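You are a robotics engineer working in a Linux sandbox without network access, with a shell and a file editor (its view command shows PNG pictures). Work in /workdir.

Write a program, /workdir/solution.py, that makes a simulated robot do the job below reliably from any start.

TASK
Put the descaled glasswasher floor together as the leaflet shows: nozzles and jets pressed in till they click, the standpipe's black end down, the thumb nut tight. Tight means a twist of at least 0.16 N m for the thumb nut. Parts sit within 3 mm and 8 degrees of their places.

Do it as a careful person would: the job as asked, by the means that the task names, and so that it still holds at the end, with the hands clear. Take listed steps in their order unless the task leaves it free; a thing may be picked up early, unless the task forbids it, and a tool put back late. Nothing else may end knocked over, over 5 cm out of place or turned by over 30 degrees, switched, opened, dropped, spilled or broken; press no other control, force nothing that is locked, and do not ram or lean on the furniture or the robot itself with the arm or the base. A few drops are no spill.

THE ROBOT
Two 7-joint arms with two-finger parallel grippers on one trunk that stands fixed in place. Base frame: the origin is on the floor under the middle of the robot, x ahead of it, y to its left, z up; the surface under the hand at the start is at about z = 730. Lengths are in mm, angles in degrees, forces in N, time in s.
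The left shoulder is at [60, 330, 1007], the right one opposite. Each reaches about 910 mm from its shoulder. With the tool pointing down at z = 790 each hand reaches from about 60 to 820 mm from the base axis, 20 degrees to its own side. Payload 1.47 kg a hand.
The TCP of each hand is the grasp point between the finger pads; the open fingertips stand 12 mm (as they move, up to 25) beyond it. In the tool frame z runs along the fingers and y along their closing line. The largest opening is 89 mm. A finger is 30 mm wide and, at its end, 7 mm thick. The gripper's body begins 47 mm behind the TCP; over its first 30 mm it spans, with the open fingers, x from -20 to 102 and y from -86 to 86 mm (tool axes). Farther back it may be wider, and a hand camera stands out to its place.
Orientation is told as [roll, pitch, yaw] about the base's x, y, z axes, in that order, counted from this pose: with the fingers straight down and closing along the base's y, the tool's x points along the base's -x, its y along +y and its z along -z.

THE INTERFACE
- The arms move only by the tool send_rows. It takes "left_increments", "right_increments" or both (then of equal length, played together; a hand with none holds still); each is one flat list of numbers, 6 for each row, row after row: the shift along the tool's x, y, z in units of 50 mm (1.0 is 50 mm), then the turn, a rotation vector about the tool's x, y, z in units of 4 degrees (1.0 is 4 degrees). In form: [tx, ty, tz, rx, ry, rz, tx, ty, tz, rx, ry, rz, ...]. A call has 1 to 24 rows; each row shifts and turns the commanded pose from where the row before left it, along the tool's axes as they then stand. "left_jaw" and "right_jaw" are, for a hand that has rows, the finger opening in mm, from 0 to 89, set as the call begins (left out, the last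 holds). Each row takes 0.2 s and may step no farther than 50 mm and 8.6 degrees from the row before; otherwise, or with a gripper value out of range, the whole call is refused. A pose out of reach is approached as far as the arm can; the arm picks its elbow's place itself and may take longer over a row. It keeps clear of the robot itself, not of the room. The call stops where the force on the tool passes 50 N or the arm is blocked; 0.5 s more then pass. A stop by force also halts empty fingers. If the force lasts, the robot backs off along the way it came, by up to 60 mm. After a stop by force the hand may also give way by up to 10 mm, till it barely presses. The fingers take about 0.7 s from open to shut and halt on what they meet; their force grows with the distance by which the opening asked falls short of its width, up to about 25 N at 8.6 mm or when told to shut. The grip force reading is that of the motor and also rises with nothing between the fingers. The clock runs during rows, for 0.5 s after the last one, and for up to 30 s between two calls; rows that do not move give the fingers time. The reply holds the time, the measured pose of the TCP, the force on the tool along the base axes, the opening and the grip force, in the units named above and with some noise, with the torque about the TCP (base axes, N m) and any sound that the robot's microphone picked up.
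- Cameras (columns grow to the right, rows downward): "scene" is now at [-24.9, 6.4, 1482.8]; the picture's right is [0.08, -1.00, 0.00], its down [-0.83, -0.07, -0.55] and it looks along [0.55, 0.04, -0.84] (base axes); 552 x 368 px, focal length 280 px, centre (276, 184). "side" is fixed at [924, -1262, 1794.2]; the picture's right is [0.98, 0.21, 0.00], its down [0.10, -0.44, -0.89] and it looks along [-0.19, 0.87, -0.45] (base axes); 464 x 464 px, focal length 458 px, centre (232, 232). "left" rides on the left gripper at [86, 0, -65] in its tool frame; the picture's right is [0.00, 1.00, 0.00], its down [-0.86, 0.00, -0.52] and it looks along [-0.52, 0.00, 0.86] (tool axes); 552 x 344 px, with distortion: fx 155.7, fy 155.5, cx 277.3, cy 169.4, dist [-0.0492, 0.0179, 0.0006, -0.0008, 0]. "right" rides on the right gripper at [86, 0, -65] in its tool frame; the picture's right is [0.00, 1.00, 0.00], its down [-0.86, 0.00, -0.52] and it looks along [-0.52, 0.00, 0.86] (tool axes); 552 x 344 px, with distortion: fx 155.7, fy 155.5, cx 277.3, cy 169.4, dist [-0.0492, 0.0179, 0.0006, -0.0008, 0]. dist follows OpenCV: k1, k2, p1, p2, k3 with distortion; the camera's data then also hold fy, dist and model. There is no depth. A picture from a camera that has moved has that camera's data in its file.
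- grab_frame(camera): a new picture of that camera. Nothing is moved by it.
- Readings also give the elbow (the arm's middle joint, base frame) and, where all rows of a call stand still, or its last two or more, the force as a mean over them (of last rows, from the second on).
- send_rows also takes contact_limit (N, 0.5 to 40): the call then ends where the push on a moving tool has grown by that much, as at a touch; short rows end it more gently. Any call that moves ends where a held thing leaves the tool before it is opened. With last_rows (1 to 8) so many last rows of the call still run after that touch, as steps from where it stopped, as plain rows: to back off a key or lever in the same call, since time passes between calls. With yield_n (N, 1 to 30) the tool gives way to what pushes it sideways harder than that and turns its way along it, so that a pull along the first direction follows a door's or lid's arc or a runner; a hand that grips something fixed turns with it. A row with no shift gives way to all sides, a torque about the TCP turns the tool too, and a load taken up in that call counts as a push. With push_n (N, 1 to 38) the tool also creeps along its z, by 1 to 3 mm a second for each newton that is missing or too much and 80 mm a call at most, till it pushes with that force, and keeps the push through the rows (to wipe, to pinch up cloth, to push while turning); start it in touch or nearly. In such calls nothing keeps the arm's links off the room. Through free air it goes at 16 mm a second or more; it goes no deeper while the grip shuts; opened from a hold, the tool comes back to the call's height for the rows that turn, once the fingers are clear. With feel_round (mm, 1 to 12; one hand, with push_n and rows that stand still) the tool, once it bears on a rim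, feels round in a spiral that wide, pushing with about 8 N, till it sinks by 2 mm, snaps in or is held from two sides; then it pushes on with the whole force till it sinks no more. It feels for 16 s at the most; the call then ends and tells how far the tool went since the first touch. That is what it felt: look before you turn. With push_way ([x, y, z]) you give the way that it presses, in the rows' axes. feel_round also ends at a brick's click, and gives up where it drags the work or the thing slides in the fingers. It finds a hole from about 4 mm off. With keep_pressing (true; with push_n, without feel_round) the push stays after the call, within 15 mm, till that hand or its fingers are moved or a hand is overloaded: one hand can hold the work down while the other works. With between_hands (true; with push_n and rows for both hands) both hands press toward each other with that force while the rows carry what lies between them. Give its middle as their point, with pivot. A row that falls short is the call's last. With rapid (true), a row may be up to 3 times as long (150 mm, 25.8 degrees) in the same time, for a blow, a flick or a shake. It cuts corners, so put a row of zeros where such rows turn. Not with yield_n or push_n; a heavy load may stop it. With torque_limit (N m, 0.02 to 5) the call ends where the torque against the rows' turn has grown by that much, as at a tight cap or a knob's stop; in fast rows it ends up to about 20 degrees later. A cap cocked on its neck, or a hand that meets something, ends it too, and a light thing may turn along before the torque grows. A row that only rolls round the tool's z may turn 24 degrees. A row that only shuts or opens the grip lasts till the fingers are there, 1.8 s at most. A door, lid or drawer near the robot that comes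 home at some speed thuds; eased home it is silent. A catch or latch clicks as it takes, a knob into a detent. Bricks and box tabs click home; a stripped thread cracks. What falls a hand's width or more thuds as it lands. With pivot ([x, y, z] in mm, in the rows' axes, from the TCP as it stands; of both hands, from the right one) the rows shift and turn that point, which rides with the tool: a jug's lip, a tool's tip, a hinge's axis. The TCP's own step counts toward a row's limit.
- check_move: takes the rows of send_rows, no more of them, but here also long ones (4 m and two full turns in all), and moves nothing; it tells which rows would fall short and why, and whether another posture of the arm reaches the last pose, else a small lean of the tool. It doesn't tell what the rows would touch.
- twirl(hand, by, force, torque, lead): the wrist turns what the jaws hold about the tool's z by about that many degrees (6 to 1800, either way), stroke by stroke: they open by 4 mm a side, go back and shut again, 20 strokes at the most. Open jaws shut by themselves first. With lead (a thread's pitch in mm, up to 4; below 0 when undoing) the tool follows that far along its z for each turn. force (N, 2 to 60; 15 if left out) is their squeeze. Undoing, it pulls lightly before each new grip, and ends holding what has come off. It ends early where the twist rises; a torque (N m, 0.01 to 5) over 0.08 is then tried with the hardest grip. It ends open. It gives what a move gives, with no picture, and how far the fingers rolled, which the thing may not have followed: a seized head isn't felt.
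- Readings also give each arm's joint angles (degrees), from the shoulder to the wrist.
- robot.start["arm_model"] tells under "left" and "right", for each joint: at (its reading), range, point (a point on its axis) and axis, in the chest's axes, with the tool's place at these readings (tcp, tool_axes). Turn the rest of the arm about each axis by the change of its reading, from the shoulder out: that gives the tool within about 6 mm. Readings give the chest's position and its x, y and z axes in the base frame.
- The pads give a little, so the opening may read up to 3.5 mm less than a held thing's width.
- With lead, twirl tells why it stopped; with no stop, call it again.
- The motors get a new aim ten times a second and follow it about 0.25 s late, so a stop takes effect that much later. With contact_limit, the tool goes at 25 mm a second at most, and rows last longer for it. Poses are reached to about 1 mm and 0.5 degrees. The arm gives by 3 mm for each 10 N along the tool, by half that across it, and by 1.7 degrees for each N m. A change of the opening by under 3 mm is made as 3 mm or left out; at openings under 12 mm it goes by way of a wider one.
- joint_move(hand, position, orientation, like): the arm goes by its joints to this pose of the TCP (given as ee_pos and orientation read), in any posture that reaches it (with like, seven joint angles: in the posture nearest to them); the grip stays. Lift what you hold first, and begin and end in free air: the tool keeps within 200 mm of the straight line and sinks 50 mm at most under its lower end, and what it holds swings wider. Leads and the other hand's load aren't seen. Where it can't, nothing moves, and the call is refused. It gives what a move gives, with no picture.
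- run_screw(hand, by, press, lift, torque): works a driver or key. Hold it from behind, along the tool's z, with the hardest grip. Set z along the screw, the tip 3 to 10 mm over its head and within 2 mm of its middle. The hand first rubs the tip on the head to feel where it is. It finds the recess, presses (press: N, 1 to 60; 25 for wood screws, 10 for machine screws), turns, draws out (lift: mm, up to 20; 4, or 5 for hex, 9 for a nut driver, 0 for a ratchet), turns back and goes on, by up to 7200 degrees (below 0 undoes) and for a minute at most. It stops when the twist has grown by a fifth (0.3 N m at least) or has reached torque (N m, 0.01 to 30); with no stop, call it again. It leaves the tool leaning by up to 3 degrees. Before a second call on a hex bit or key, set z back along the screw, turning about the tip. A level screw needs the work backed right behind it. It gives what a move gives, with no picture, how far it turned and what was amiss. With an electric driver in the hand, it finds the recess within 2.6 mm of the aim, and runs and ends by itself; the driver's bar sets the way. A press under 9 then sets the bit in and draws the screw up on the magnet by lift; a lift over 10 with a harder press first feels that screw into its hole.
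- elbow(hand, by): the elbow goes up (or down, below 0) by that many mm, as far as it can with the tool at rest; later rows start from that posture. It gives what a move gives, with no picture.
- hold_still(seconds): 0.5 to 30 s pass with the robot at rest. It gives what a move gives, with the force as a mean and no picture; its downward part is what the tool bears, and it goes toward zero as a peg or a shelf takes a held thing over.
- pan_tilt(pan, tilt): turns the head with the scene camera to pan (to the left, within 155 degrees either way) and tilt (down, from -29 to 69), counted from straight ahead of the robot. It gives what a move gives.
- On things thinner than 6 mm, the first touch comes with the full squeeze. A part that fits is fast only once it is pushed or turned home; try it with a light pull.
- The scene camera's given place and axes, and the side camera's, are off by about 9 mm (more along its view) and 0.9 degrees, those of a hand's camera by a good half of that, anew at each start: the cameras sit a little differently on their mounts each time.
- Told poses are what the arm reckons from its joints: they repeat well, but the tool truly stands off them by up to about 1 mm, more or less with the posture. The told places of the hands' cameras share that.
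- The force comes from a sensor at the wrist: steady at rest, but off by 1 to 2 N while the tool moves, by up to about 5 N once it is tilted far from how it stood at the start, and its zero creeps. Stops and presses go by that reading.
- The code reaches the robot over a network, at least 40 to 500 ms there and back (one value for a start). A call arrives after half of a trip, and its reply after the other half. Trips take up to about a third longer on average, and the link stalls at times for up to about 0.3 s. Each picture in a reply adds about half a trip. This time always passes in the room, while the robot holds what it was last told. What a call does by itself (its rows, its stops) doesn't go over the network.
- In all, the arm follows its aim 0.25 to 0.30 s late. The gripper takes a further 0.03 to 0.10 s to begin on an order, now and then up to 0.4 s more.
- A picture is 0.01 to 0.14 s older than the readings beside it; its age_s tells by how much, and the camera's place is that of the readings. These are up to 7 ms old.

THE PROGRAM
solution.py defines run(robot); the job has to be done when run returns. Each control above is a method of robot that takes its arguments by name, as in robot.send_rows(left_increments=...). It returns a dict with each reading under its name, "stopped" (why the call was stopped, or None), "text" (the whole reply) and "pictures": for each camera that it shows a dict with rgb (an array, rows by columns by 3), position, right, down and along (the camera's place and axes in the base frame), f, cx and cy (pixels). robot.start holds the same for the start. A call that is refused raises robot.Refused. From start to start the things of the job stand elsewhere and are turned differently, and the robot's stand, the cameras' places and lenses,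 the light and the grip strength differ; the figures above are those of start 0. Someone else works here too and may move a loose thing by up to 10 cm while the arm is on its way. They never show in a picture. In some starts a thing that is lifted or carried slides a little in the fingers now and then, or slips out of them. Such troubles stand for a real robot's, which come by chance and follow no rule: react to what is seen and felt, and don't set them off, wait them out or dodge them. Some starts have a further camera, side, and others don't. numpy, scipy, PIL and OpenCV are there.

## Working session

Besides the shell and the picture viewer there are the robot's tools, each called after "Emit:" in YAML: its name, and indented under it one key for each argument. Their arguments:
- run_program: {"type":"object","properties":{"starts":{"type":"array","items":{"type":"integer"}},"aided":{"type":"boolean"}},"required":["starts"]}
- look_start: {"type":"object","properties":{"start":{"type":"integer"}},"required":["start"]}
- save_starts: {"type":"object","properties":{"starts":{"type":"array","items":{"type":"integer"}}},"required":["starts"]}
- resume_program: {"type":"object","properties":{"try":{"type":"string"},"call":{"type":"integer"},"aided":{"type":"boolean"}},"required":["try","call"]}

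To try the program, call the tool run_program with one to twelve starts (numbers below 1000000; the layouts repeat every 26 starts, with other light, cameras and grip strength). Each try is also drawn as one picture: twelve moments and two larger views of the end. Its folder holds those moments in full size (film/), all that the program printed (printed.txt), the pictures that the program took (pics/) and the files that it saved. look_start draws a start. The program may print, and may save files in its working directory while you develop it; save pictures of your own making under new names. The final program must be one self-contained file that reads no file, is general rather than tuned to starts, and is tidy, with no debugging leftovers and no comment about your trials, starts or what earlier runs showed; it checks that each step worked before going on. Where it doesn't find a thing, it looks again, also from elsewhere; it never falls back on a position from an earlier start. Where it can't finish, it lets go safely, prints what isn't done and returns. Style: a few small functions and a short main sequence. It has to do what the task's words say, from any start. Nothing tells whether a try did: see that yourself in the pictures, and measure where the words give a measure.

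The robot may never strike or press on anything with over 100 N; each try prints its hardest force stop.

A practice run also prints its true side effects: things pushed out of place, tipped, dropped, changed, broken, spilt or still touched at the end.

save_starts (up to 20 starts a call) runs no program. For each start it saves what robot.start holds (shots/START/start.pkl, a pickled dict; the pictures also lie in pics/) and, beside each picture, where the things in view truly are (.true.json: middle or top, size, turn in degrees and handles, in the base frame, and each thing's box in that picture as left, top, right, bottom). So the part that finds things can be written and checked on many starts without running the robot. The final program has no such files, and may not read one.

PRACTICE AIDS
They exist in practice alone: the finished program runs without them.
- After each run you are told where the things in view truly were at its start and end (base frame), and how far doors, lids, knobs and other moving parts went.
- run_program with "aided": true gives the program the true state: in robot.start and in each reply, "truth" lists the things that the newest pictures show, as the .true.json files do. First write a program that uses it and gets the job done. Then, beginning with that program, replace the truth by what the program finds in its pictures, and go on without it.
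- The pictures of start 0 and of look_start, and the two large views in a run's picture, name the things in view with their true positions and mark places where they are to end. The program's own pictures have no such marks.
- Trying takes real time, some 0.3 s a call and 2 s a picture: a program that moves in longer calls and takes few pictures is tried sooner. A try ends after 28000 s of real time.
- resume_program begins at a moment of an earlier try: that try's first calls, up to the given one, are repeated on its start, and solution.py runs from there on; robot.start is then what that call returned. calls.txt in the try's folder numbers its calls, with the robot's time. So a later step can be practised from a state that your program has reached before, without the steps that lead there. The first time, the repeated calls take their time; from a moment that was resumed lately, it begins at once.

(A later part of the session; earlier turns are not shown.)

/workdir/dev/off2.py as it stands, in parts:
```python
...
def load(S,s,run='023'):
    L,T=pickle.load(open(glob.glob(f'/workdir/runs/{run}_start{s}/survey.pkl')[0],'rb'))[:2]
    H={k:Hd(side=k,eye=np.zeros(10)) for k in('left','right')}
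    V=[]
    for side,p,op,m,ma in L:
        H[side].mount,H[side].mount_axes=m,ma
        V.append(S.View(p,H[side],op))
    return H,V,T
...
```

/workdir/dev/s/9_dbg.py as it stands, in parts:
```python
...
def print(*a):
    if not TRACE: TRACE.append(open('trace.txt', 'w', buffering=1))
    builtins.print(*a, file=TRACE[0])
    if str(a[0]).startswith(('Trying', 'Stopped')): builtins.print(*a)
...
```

```bash
cd /workdir/dev && cat s/4_job.py s/9_dbg.py; cat t26.py
```

```text
# ---------------------------------------------------------------- planning

HOVER = 55
GOOD = 22


def upright(heading):
    return turned(heading * UP)


def entry_height(kind):
    """The height at which a part's bottom first meets what takes it."""
    return {PIPE: PLATE, CUP: PLATE, LID: CUP.seat + 40}.get(kind, SPINDLE)


def end_height(kind):
    """How far down the hand brings a part. The bush slides the rest of its way, or the spindle would meet the palm."""
    return {BUSH: 797, NUT: SPINDLE - 3}.get(kind, kind.seat)


def fitting_cost(bench, room, grip, site, heading):
    origin, frame = np.r_[site.x, site.y, end_height(site.kind)], upright(heading)
    cost = grip.cost(room, origin, frame, entry_height(site.kind) + 15)
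    if site.kind in CARRIER:
        cost += grip.hand.strain(*grip.pose(bench.spindle() + 15 * UP, frame)) / 2
    return cost


def working_cost(bench, room, kind, heading):
    """How hard the holes of an arm are to reach at this heading."""
    small = SMALL[kind]
    cost = 30 * (kind is RINSE and abs(wrap(heading - bench.angles[WASH], 180)) < 22)
    for hand in bench.hands if kind is WASH else [bench.right]:
        grips = [Grip.upright(hand, small, lean) for lean in (0, 15, 30, 40)]
        for along in kind.holes[::3]:
            site = Part(small, *(bench.spindle() + along * way(heading))[:2])
            cost += min(15, *(fitting_cost(bench, room, grip, site, heading + side) + grip.lean / 8 for grip in grips for side in (90, -90)))
    return cost / (2 if kind is WASH else 1)


def ways_to_fit(bench, kind):
    """For each hand and lean of the tool, the best way to fit a part: (cost, grip, spot, heading)."""
    room, goals = Room(bench.blocks()), []
    for spot in bench.open_spots(kind):
        if kind in CARRIER:
            goals += [(abs(off) / 5 - abs(spot[0]) / 50, spot, bench.site(kind).heading + side + off) for side in (90, -90) for off in (-15, 0, 15)]
        elif kind.bar:
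            costs = {heading: working_cost(bench, room, kind, heading) for heading in range(0, 180, 10)}
            goals += [(cost - min(costs.values()), spot, heading + side) for heading, cost in costs.items() for side in (0, 180)]
        else:
            goals += [(0, spot, heading) for heading in range(0, 360, 15)]
    grips = [Grip.upright(hand, kind, lean) for hand in bench.hands for lean in ((0, 2, 4, 6) if kind is NUT else (0, 10, 20, 30, 40))]
    return [min(((cost + grip.lean / (1 if kind is NUT else 8) + fitting_cost(bench, room, grip, bench.site(kind, spot), heading), grip, spot, heading)
                 for cost, spot, heading in goals), key=lambda option: option[0]) for grip in grips]


def headings_to_take(part):
    """The headings at which a part may be thought to rest, as far as a grip is concerned."""
    if part.kind.bar:
        return part.heading, part.heading + 180
    return [part.heading] if part.tilt == 90 else range(0, 360, 15)


def best_take(room, grips, part):
    """The cheapest of these grips on a part: (cost, grip, part as gripped, gap of the open fingers)."""
    turns = [part.at(part.x, part.y, heading) for heading in headings_to_take(part)]
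    return min(((grip.cost(room, turn.origin, turn.frame, turn.origin[2] + HOVER, gap) + (gap < 16), grip, turn, gap)
                for grip in grips for turn in turns for gap in (16, 10)), key=lambda option: option[0])


def passing_grip(hand, part):
    """A grip on the bottom end, which leaves the top to the other hand."""
    part, stub = part.at(0, 0, 0), 0.6 * part.kind.grip
    width = 2 * np.interp(stub, *np.transpose(part.kind.profile))
    if part.tilt == 180:
        return Grip(hand, part, part.origin - stub * UP, width, 0, 0)
    return Grip(hand, part, np.r_[part.origin[0] + stub - 15, 0, part.level + max(1.5, part.radius - 10)], width, 180, 0)


def shifting_grips(hand, part):
    """Grips that serve to move a part as it rests."""
    part, leans = part.at(0, 0, 0), (0, 15, 30, 40)
    if part.tilt == 0:
        return [Grip.upright(hand, part.kind, lean) for lean in leans]
    low = np.array([0, 0, part.level + 1.5])
    if part.tilt == 180:
        return [Grip(hand, part, low, 2 * part.radius, 0, lean) for lean in leans]
    thickest = np.mean([h for h, r in part.kind.profile if r == part.radius]) - part.length / 2
    return ([Grip(hand, part, low + [thickest, 0, 0], 2 * part.radius, heading, lean) for heading in (0, 180) for lean in leans]
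            + [Grip(hand, part, low, part.length, heading, lean) for heading in (90, -90) for lean in leans])


def best_plan(bench, room, part, ways):
    """The cheapest way from where a part rests to its place: (cost, take, way to fit)."""
    if part.tilt:
        take = best_take(room, [passing_grip(bench.left, part)], part)
        pairs = [(take, option) for option in ways if option[1].hand is bench.right]
    else:
        pairs = [(best_take(room, [option[1]], part), option) for option in ways if np.isfinite(option[0])]
    return min(((take[0] + option[0], take, option) for take, option in pairs), key=lambda plan: plan[0], default=(np.inf, None, None))


# ---------------------------------------------------------------- taking and handing on

def pick_up(bench, part, ways):
    """Takes a part. Gives the way to fit it, or None if it first has to be put somewhere better."""
    views = [bench.look_at(part.middle, 170, turn=50 * np.sign(part.y))]
    planned = None
    for _ in range(4):
        seen = locate(views[:1] + views[1:][-1:], part)
        bench.loose[bench.loose.index(part)] = part = seen
        if planned and planned.tilt == part.tilt and (part.tilt != 90 or abs(wrap(planned.heading - part.heading)) < 15):
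            break
        room = Room(bench.blocks(without=[part]))
        cost, take, option = best_plan(bench, room, part, ways)
        if cost > GOOD + min(option[0] for option in ways):
            take, option = best_take(room, [grip for hand in bench.hands for grip in shifting_grips(hand, part)], part), None
        _, grip, planned, gap = take
        print('PLAN', part.kind.name, part.tilt, round(cost, 1), grip.hand.side, 'lean', grip.lean, 'h', round(planned.heading), 'gap', gap, round(take[0], 1), option and (round(option[0], 1), option[1].lean, *option[2:]))  # dbg
        if take[0] > 150:
            raise Trouble(f'the {part.kind.name} is out of reach')
        at, axes = grip.pose(planned.origin, planned.frame)
        bench.travel(grip.hand, at + HOVER * UP, axes, jaw=grip.width + gap)
        views.append(grip.hand.look())
    else:
        raise Trouble(f'it is not clear how the {part.kind.name} rests')
    if part.kind.bar or part.tilt == 90:
        planned = part.at(part.x, part.y, planned.heading + wrap(part.heading - planned.heading, 180))
    else:
        planned = part.at(part.x, part.y, planned.heading)
    grip.go(planned.origin + 30 * UP, planned.frame)
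    if not grip.go(planned.origin, planned.frame, step=5, contact_limit=5) and grip.where()[2] > planned.origin[2] + 2:
        raise Trouble(f'the fingers met something at the {part.kind.name}')
    close_on(grip, planned.origin, planned.frame)
    bench.loose.remove(part)
    return grip.hand, option


def close_on(grip, origin, frame):
    hand = grip.hand
    hand.jaw(0)
    if not -4.5 < hand.opening - grip.width < 1.5:
        hand.jaw(max(hand.opening, grip.width) + 10)
        raise Trouble(f'the fingers missed the {grip.kind.name}')
    grip.origin, grip.frame = hand.seen_axes.T @ (origin - hand.seen), hand.seen_axes.T @ frame
    hand.grip = grip


def set_down(bench, grip, ways):
    """Puts the held part on a free spot of the table from which it can be fitted."""
    room, near = Room(bench.blocks()), grip.where()
    reach = 150 if grip.kind.bar else 45
    free = cv2.erode(bench.table, disc(60)) * bench.free(bench.blocks(), reach)
    options = []
    for x, y in GRID[::20, ::20][free[::20, ::20] > 0]:
        cost, _, part, _ = best_take(room, [grip], Part(grip.kind, x, y, 0, grip.tilt)) if grip.tilt != 90 else (np.inf, 0, 0, 0)
        parts = [Part(grip.kind, x, y, heading, 90) for heading in range(0, 360, 30)] if grip.tilt == 90 else [part]
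        options += [(grip.cost(room, p.origin, p.frame, p.origin[2] + HOVER) + norm(p.origin - near) / 100, p) for p in parts]
    options = sorted((option for option in options if option[0] < 100), key=lambda option: option[0])[:150 if grip.tilt == 90 else 30]
    if not options:
        raise Trouble(f'there is no room for the {grip.kind.name}')
    _, part = min(options, key=lambda option: option[0] + min(best_plan(bench, room, option[1], ways)[0], 100))
    print('SET DOWN', part.x, part.y, part.heading)  # dbg
    bench.travel(grip.hand, *grip.pose(part.origin + 15 * UP, part.frame))
    grip.go(part.origin - UP, part.frame, step=3, contact_limit=3)
    grip.hand.release()
    bench.loose.append(part)


def hand_over(bench, giving, taking):
    """The left hand holds the part out with its top to the right hand, which takes it as if it stood upright."""
    frame = turned([giving.tilt / 2, 0, 0])
    offered = frame @ turned([0, 0, -90] if giving.tilt == 90 else [0, 0, 90]) @ (np.eye(3) if giving.tilt == 90 else giving.frame)
    axis, room, near = frame[:, 2], Room(bench.blocks()), giving.where()
    inside = cv2.erode(bench.table, disc(90))[::15, ::15] > 0
    places = [np.array([x, y, z]) for x, y in GRID[::15, ::15][inside] if abs(y) < 300 and x < 650 for z in range(830, 1050, 30)]
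    place = min(places, key=lambda p: 3 * giving.cost(room, p - 20 * UP, offered, p[2]) + 3 * taking.cost(room, p - 20 * UP, frame, p[2], 30)
                + p[2] / 30 + norm(p - near) / 150)
    print('HAND OVER', place)  # dbg
    bench.travel(giving.hand, *giving.pose(place, offered))
    bench.travel(taking.hand, *taking.pose(giving.where() + 110 * axis, frame), jaw=taking.width + 24, alone=False)
    taking.go(giving.where() + 25 * axis, frame)
    view = taking.hand.look()
    shift, found = fit_part([view], giving.kind, lambda v: (giving.where() + frame[:, :2] @ v, frame), [0, 0], [5, 1.5], (4, 2, 1.5))
    print('  OFFERED', shift, found)  # dbg
    origin = giving.where() + frame[:, :2] @ shift
    taking.go(origin, frame, step=6, contact_limit=5)
    close_on(taking, origin, frame)
    giving.hand.release(24)
    giving.hand.go(giving.hand.at - 60 * giving.hand.axes[:, 2])
    bench.park(giving.hand)


# ---------------------------------------------------------------- fitting

def lower_on(bench, grip, spot, heading):
    """Lowers a part into its hole or over the spindle, feeling round where it bears on a rim."""
    hand, kind, frame = grip.hand, grip.kind, upright(heading)
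    entry, end = entry_height(kind), end_height(kind)
    site = bench.site(kind, spot).origin * [1, 1, 0]
    bench.travel(hand, *grip.pose(site + (entry + 15) * UP, frame))
    floor, found = fit_floor([grip.measure()], bench.floor)
    print('  FLOOR', floor - bench.floor, found)  # dbg
    if found[0] < 0.3 or norm(floor - bench.floor) > 3:
        raise Trouble('the floor plate is not where it was')
    grip.go(site + (entry + 3) * UP, frame, step=8)
    for _ in range(4):
        grip.go(site + end * UP, frame, step=4, contact_limit=4)
        print('  LOWER', grip.where() - site - end * UP, hand.force)  # dbg
        if grip.where()[2] < end + (1.8 if kind is NUT else 3):
            return
        felt = not hand.follow([(hand.at, hand.axes)] * 2, push_n=8, feel_round=4, push_way=(hand.axes.T @ -UP).tolist())
        if kind is NUT and felt and grip.where()[2] < end + 3:
            return
        site = grip.where() * [1, 1, 0]
    raise Trouble(f'the {kind.name} does not go down')


def tighten(hand):
    """Runs the nut down its thread."""
    hand.grip, top = None, hand.seen[2]
    for _ in range(5):
        hand.read(hand.robot.twirl(hand=hand.side, by=1800, force=15, torque=0.25, lead=1.5))
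        if 'torque asked' in (hand.reply['stopped'] or '') and hand.seen[2] < top - 4:
            return
    raise Trouble('the thumb nut does not come tight')


def touch_off(bench, grip, frame):
    """Touches the spindle's top with the stem to learn how far it stands out of the fingers."""
    top = bench.spindle()
    bench.travel(grip.hand, *grip.pose(top + 15 * UP, frame))
    grip.measure()
    grip.go(top + 5 * UP, frame, step=5)
    if grip.go(top - 8 * UP, frame, step=1.5, contact_limit=2):
        raise Trouble(f'the {grip.kind.name} sits askew in the fingers')
    print('  TOUCH', grip.where() - top, grip.hand.force)  # dbg
    grip.origin = grip.origin + grip.frame[:, 2] * (top[2] - grip.where()[2])
    grip.go(top + 15 * UP, frame)


def slide_in(grip, hole, outward, frame, depth):
    """Lands the stem short of the hole and slides it outward till it drops in. Gives the aim and the idle force."""
    hand = grip.hand
    grip.go(hole - 3.5 * outward + 2 * UP, frame, step=8)
    idle, aim = hand.force, hole - 3.5 * outward - depth * UP - 0.9 * way(heading_of(hole - hand.shoulder))
    grip.go(aim, frame, step=2.5)
    landed = grip.where()[2]
    for step in [2.0] + 14 * [0.8]:
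        aim = aim + step * outward
        grip.go(aim, frame)
        force = hand.force - idle
        print('    slide', np.array([outward, np.cross(UP, outward), UP]) @ (grip.where() - hole), np.array([outward, np.cross(UP, outward), UP]) @ force)  # dbg
        if -force @ outward > max(force[2], 2):
            return aim if grip.where()[2] < landed - 0.6 else None, idle
        if (grip.where() - hole) @ outward > 3.5:
            break
    return None, idle


def press_home(grip, aim, idle, outward, frame):
    """Presses in small steps, giving way sideways, till the part clicks."""
    hand = grip.hand
    down = 1.2 * UP + 0.4 * way(heading_of(aim - hand.shoulder))
    for step in range(36):
        aim = aim + 0.4 * ((hand.force - idle) @ outward) * outward - (step > 0) * down
        grip.go(aim, frame)
        print('    press', grip.where(), np.array([outward, np.cross(UP, outward), UP]) @ (hand.force - idle))  # dbg
        if 'snap' in hand.reply['text']:
            return True
        if hand.force[2] - idle[2] > 22:
            break
    return False


def press_in(bench, grip, spot, heading):
    """Presses a nozzle or jet into its arm. The arm tips under the push, so the part is set to lean outward."""
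    hand, kind, along = grip.hand, grip.kind, spot[0]
    carrier = CARRIER[kind]
    turn = heading - bench.angles[carrier]

    def aim_at(arm):
        outward = np.sign(along) * way(arm.heading)
        hole = arm.origin + along * way(arm.heading) + carrier.bar[1] * UP
        return hole, outward, turned(3 * np.cross(UP, outward)) @ upright(arm.heading + turn)

    for aside in (0, 1.2, -1.2, 0):
        if not aside:
            touch_off(bench, grip, upright(heading))
        hole, outward, frame = aim_at(bench.site(carrier))
        bench.travel(hand, *grip.pose(hole + 16 * UP - 15 * frame[:, 0], frame))
        hole, outward, frame = aim_at(bench.read_arm(grip.measure(), carrier, along))
        aim, idle = slide_in(grip, hole + aside * np.cross(UP, outward), outward, frame, 2.5 + 0.06 * abs(along))
        if aim is not None and press_home(grip, aim, idle, outward, frame):
            grip.go(np.r_[grip.where()[:2], kind.seat], frame, step=3)
            return
        hand.go(hand.at + 20 * UP, step=5)
    raise Trouble(f'the {kind.name} does not click in')


def fit_next(bench, kind):
    """Fits one part of a kind."""
    for _ in range(4):
        parts = [part for part in bench.loose if part.kind is kind]
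        if not parts:
            raise Trouble(f'no {kind.name} was found')
        ways = ways_to_fit(bench, kind)
        part = min(parts, key=lambda part: best_plan(bench, Room(bench.blocks(without=[part])), part, ways)[0])
        hand, option = pick_up(bench, part, ways)
        if option:
            break
        set_down(bench, hand.grip, ways_to_fit(bench, kind))
    else:
        raise Trouble(f'the {kind.name} cannot be brought to its place')
    _, grip, spot, heading = option
    if grip is not hand.grip:
        hand_over(bench, hand.grip, grip)
    (press_in if kind in CARRIER else lower_on)(bench, grip, spot, heading)
    if kind is NUT:
        tighten(grip.hand)
    grip.hand.release()
    bench.fitted.append((kind, spot))
    if kind.bar:
        bench.angles[kind] = heading
    bench.park(grip.hand)
    report(bench, kind)  # dbg


def align(bench, kind):
    """Turns the wash arm along the line of the cups, or the rinse arm across it. Gives whether it had to be turned."""
    for attempt in range(4):
        arm = bench.read_arm(bench.look_at(bench.site(kind).middle, 200), kind)
        turn = wrap(bench.floor[2] + 90 * (kind is RINSE) - arm.heading, 180)
        print('ALIGN', kind.name, round(turn, 1))  # dbg
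        if abs(turn) < 2.5:
            return attempt > 0
        width = 2 * kind.bar[0] + 3
        room, points, options = Room(bench.blocks(without=[kind, SMALL[kind]])), gripper_points(width + 16), []
        for hand, along, facing, lean in ((a, b, c, d) for a in bench.hands for b in (86, -86) for c in (0, 180) for d in (0, 15, 30)):
            grip = Grip(hand, arm, arm.origin + along * way(arm.heading) + 5 * UP, width, arm.heading + facing, lean)
            poses = [grip.pose(arm.origin, upright(arm.heading + a)) for a in np.linspace(0, turn, int(abs(turn) / 5) + 2)]
            costs = [room.cost(hand, *pose, points) + hand.strain(pose[0] + 30 * UP, pose[1]) for pose in poses]
            options.append((max(costs) + lean / 10, hand, poses))
        cost, hand, poses = min(options, key=lambda option: option[0])
        if cost > 40:
            break
        bench.travel(hand, poses[0][0] + 30 * UP, poses[0][1], jaw=width + 16)
        if not hand.go(*poses[0], step=5, contact_limit=5):
            break
        hand.jaw(width)
        bench.angles[kind] += turn
        hand.follow(poses[1:], contact_limit=8)
        hand.release(16)
    raise Trouble(f'the {kind.name} does not stand as the leaflet shows')


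# ---------------------------------------------------------------- the job

def let_go(bench):
    """Puts down what the hands hold and takes them clear."""
    for hand in sorted(bench.hands, key=lambda hand: hand.grip is not None):
        if hand.grip:
            hand.go(hand.at + max(SPINDLE + 10 - hand.grip.where()[2], 0) * UP, step=10, contact_limit=15)
            set_down(bench, hand.grip, ways_to_fit(bench, hand.grip.kind))
        elif norm(hand.at - hand.home) > 20:
            hand.go(hand.at - 40 * hand.axes[:, 2], step=10, contact_limit=8)
        bench.park(hand)


def persist(bench, step, kind):
    """Tries a step till it works, looking everything over after each failure."""
    for attempt in range(6):
        try:
            if attempt:
                let_go(bench)
            if not bench.calibrated:
                bench.meet()
            elif attempt:
                bench.survey(extra=2 * (attempt - 1))
            return step(bench, kind)
        except (Trouble, bench.left.robot.Refused) as trouble:
            print('Trying again:', trouble)
    raise Trouble(f'the {kind.name} gave too much trouble')


def run(robot):
    bench = Bench(robot)
    try:
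        for kind in KINDS:
            while bench.open_spots(kind):
                persist(bench, fit_next, kind)
            if kind in CARRIER:
                persist(bench, align, CARRIER[kind])
        for _ in range(3):
            if not any([persist(bench, align, kind) for kind in (WASH, RINSE)]):
                break
    except Trouble as trouble:
        print(f'Stopped, as {trouble}. Not fitted:', ', '.join(kind.name for kind in bench.missing()) or 'nothing')
    with suppress(Trouble, robot.Refused):
        let_go(bench)


# ---------------------------------------------------------------- debugging
import pickle
np.set_printoptions(precision=2, suppress=True, linewidth=200)
KEPT = []
import builtins
TRACE = []
def print(*a):
    if not TRACE: TRACE.append(open('trace.txt', 'w', buffering=1))
    builtins.print(*a, file=TRACE[0])
    if str(a[0]).startswith(('Trying', 'Stopped')): builtins.print(*a)
def trace(h):
    rep = h.reply
    extra = [l[:170] for l in rep['text'].split('\n') if not l.startswith(('left_', 'right_', 'chest', 'head', 'clock')) and 'joints allow' not in l]
    hd, ln = tool_angles(h.seen_axes)
    print('  .', h.side[0], rep['clock'], h.seen, 'h%.0f' % wrap(hd), ln[:2].round(), 'F', h.force, 'w', h.opening, 'J', [int(j) for j in rep[h.side + '_joint angles']], 'ez', int(rep[h.side + '_elbow'][2]), extra or '')
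def keep(view):
    KEPT.append(view.opening); print('  . picture', len(KEPT) - 1)
def save(bench):
    d = {k: getattr(bench, k) for k in ('floor', 'table', 'others', 'angles')}
    d['angles'] = {k.name: v for k, v in d['angles'].items()}
    d['fitted'] = [(k.name, s) for k, s in bench.fitted]
    d['loose'] = [(p.kind.name, p.x, p.y, p.heading, p.tilt, p.level) for p in bench.loose]
    d['hands'] = [(h.eye, h.mount, h.mount_axes) for h in bench.hands]
    pickle.dump(d, open('state%d.pkl' % len(bench.fitted), 'wb'))
def stock(bench):
    print('STOCK', len(bench.loose), 'of', len(bench.missing()), ' '.join(f'{p.kind.name.split()[-1]}({p.x:.0f},{p.y:.0f}{"" if p.level == TABLE else "@%d" % p.level}) {p.score:.2f}/{p.second:.2f}' for p in bench.loose))
    save(bench)
def report(bench, kind):
    print('DONE', kind.name, len(bench.fitted), 'clock', bench.left.reply['clock'], bench.right.reply['clock']); save(bench)
from data import *
from PIL import Image
S=mod(); S.print=lambda *a:None
DS=pickle.load(open('ds.pkl','rb'))
def load(e): return [S.View(loadpic(p),Hd(**h),o) for p,h,o in e[2]]
def old(view,part,pixels):
    off = np.linalg.norm(view.read(view.tones, pixels)[..., :2] - part.kind.colour[:2], axis=2) / np.linalg.norm(part.kind.colour[:2])
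    return np.clip(1.6 - 1.8 * off, 0, 1)
def new(view,part,pixels):
    rgb=view.read(view.rgb,pixels)
    k=0 if part.kind is S.NOZZLE else 1
    tint=(rgb[...,k]-np.delete(rgb,k,2).max(2))/(rgb.sum(2)+60)
    n=len(tint)//2; top=np.percentile(tint[n-10:n+10,n-10:n+10],92)
    return np.clip((tint/top-0.2)/0.4,0,1)
if __name__=='__main__':
  want=[('029_start13',70),('029_start16',87),('029_start30',42),('029_start15',35),('029_start32',143),('029_start30',80)]
  rows=[]
  for run,i in want:
    for e in DS:
        if e[0]==run and any(abs(r[0]-i)<=1 for r in e[1]):
            V=load(e); r=e[1][-1]; part=S.Part(S.NOZZLE if r[1]=='nozzle' else S.JET,*r[3])
            row=[]
            for v in (V[0],V[-1]):
                corner=np.round(v.pixel(part.middle)).astype(int)-32; px=corner+np.mgrid[:64,:64].T; fr=v.read(v.free,px)
                row+=[v.read(v.rgb,px)]+[np.dstack([f(v,part,px)*255*fr]*2+[255*(1-fr)*.4+f(v,part,px)*255*fr]) for f in(old,new)]
            rows.append(np.hstack(row)); break
  im=np.vstack(rows).clip(0,255).astype('uint8'); os.path.exists('/tmp/a.png') and os.remove('/tmp/a.png')
  Image.fromarray(im).resize((im.shape[1]*2,im.shape[0]*2),Image.BICUBIC).save('/tmp/a.png')
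```

View /tmp/a.png

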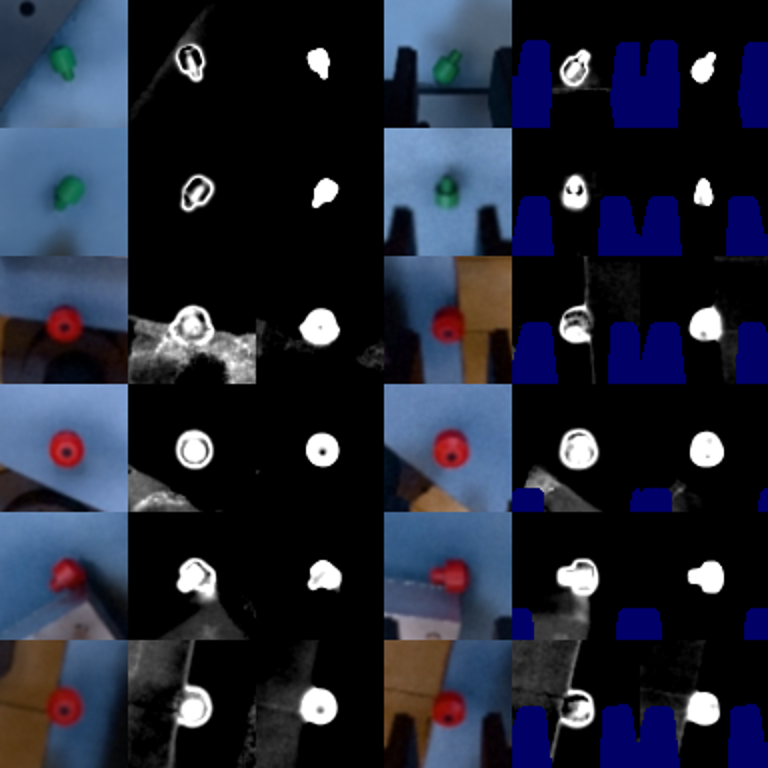

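```bash
cd /workdir/dev && cat data.py off2.py; python3 -c "
import pickle
DS=pickle.load(open('ds.pkl','rb'))
for e in DS[:3]: print(e[0],e[1],[(p,o) for p,h,o in e[2]])
print(len(DS))
"; nproc
```

```text
from off2 import *
def records(run,pat='LOCATE'):
    d=glob.glob(f'/workdir/runs/{run}')[0]; f=d+'/trace.txt' if os.path.exists(d+'/trace.txt') else d+'/printed.txt'
    pic=None; out=[]
    for l in open(f):
        m=re.match(r'  \. picture (\d+)',l)
        if m: pic=int(m[1])
        m=re.match(r'  LOCATE (.*?) (\d+) \[(.*?)\] \[(.*?)\]',l)
        if m: out.append((pic,m[1],int(m[2]),np.array(m[3].split(),float),np.array(m[4].split(),float)))
    return out
from off import *
import os,re
np.set_printoptions(precision=2,suppress=True,linewidth=200)
class Hd:
    def __init__(s,**k): s.__dict__.update(k)
def source(files=None):
    return ''.join(open('/workdir/dev/s/'+f).read() for f in sorted(os.listdir('/workdir/dev/s')) if f.endswith('.py') and (files is None or f[0] in files))
def mod(files=None):
    m = types.ModuleType('sol'); sys.modules['sol']=m; exec(compile(source(files), 'sol', 'exec'), m.__dict__); return m
def load(S,s,run='023'):
    L,T=pickle.load(open(glob.glob(f'/workdir/runs/{run}_start{s}/survey.pkl')[0],'rb'))[:2]
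    H={k:Hd(side=k,eye=np.zeros(10)) for k in('left','right')}
    V=[]
    for side,p,op,m,ma in L:
        H[side].mount,H[side].mount_axes=m,ma
        V.append(S.View(p,H[side],op))
    return H,V,T
def pics(run):
    d=glob.glob(f'/workdir/runs/{run}')[0]
    return [f for f in sorted(glob.glob(d+'/pics/*_*.png'),key=lambda f:int(os.path.basename(f).split('_')[0])) if not os.path.basename(f).startswith('000')][2:]
def views(S,run,idx,eyes=None):
    d=glob.glob(f'/workdir/runs/{run}')[0]; P=pics(run)
    st=sorted(glob.glob(d+'/state*.pkl'),key=os.path.getmtime); st=pickle.load(open(st[-1],'rb')) if st else None
    H={k:Hd(side=k,eye=np.zeros(10),mount=np.array([86.4,0,-64.2]),mount_axes=np.array([[0,-.8564,-.5163],[1,0,0],[0,-.5163,.8564]])) for k in('left','right')}
    if st:
        for h,v in zip(H.values(),st['hands']): h.eye,h.mount,h.mount_axes=v; h.eye=np.r_[h.eye,0,0,0,0][:10]
    ops={}; w={}
    for l in open(d+('/trace.txt' if os.path.exists(d+'/trace.txt') else '/printed.txt')):
        m=re.match(r'  \. ([lr]) .* w ([\d.]+) J',l)
        if m: w[m[1]]=float(m[2])
        m=re.match(r'  \. picture (\d+)',l)
        if m: ops[int(m[1])]=dict(w)
    out=[]
    for i in idx:
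        side='left' if 'left' in os.path.basename(P[i]) else 'right'
        out.append(S.View(loadpic(P[i]),H[side],ops.get(i,{}).get(side[0],70)))
    return H,out,st
027_start3 [(35, 'nozzle', 0, array([727.74, 527.14, -23.45]), array([0.72])), (36, 'nozzle', 0, array([727.69, 527.41,  -0.99]), array([0.76, 0.72]))] [('/workdir/runs/027_start3/pics/220_left.png', 70.4), ('/workdir/runs/027_start3/pics/223_left.png', 33.6)]
027_start3 [(39, 'nozzle', 0, array([760.54, 457.44, -14.84]), array([0.81])), (40, 'nozzle', 0, array([760.48, 457.76, -28.13]), array([0.74, 0.61]))] [('/workdir/runs/027_start3/pics/264_left.png', 69.6), ('/workdir/runs/027_start3/pics/267_left.png', 33.6)]
027_start3 [(43, 'nozzle', 0, array([472.81, 353.45, -16.29]), array([0.84])), (44, 'nozzle', 0, array([472.82, 353.9 ,   1.39]), array([0.79, 0.67]))] [('/workdir/runs/027_start3/pics/311_left.png', 69.6), ('/workdir/runs/027_start3/pics/314_left.png', 33.6)]
175
2
```

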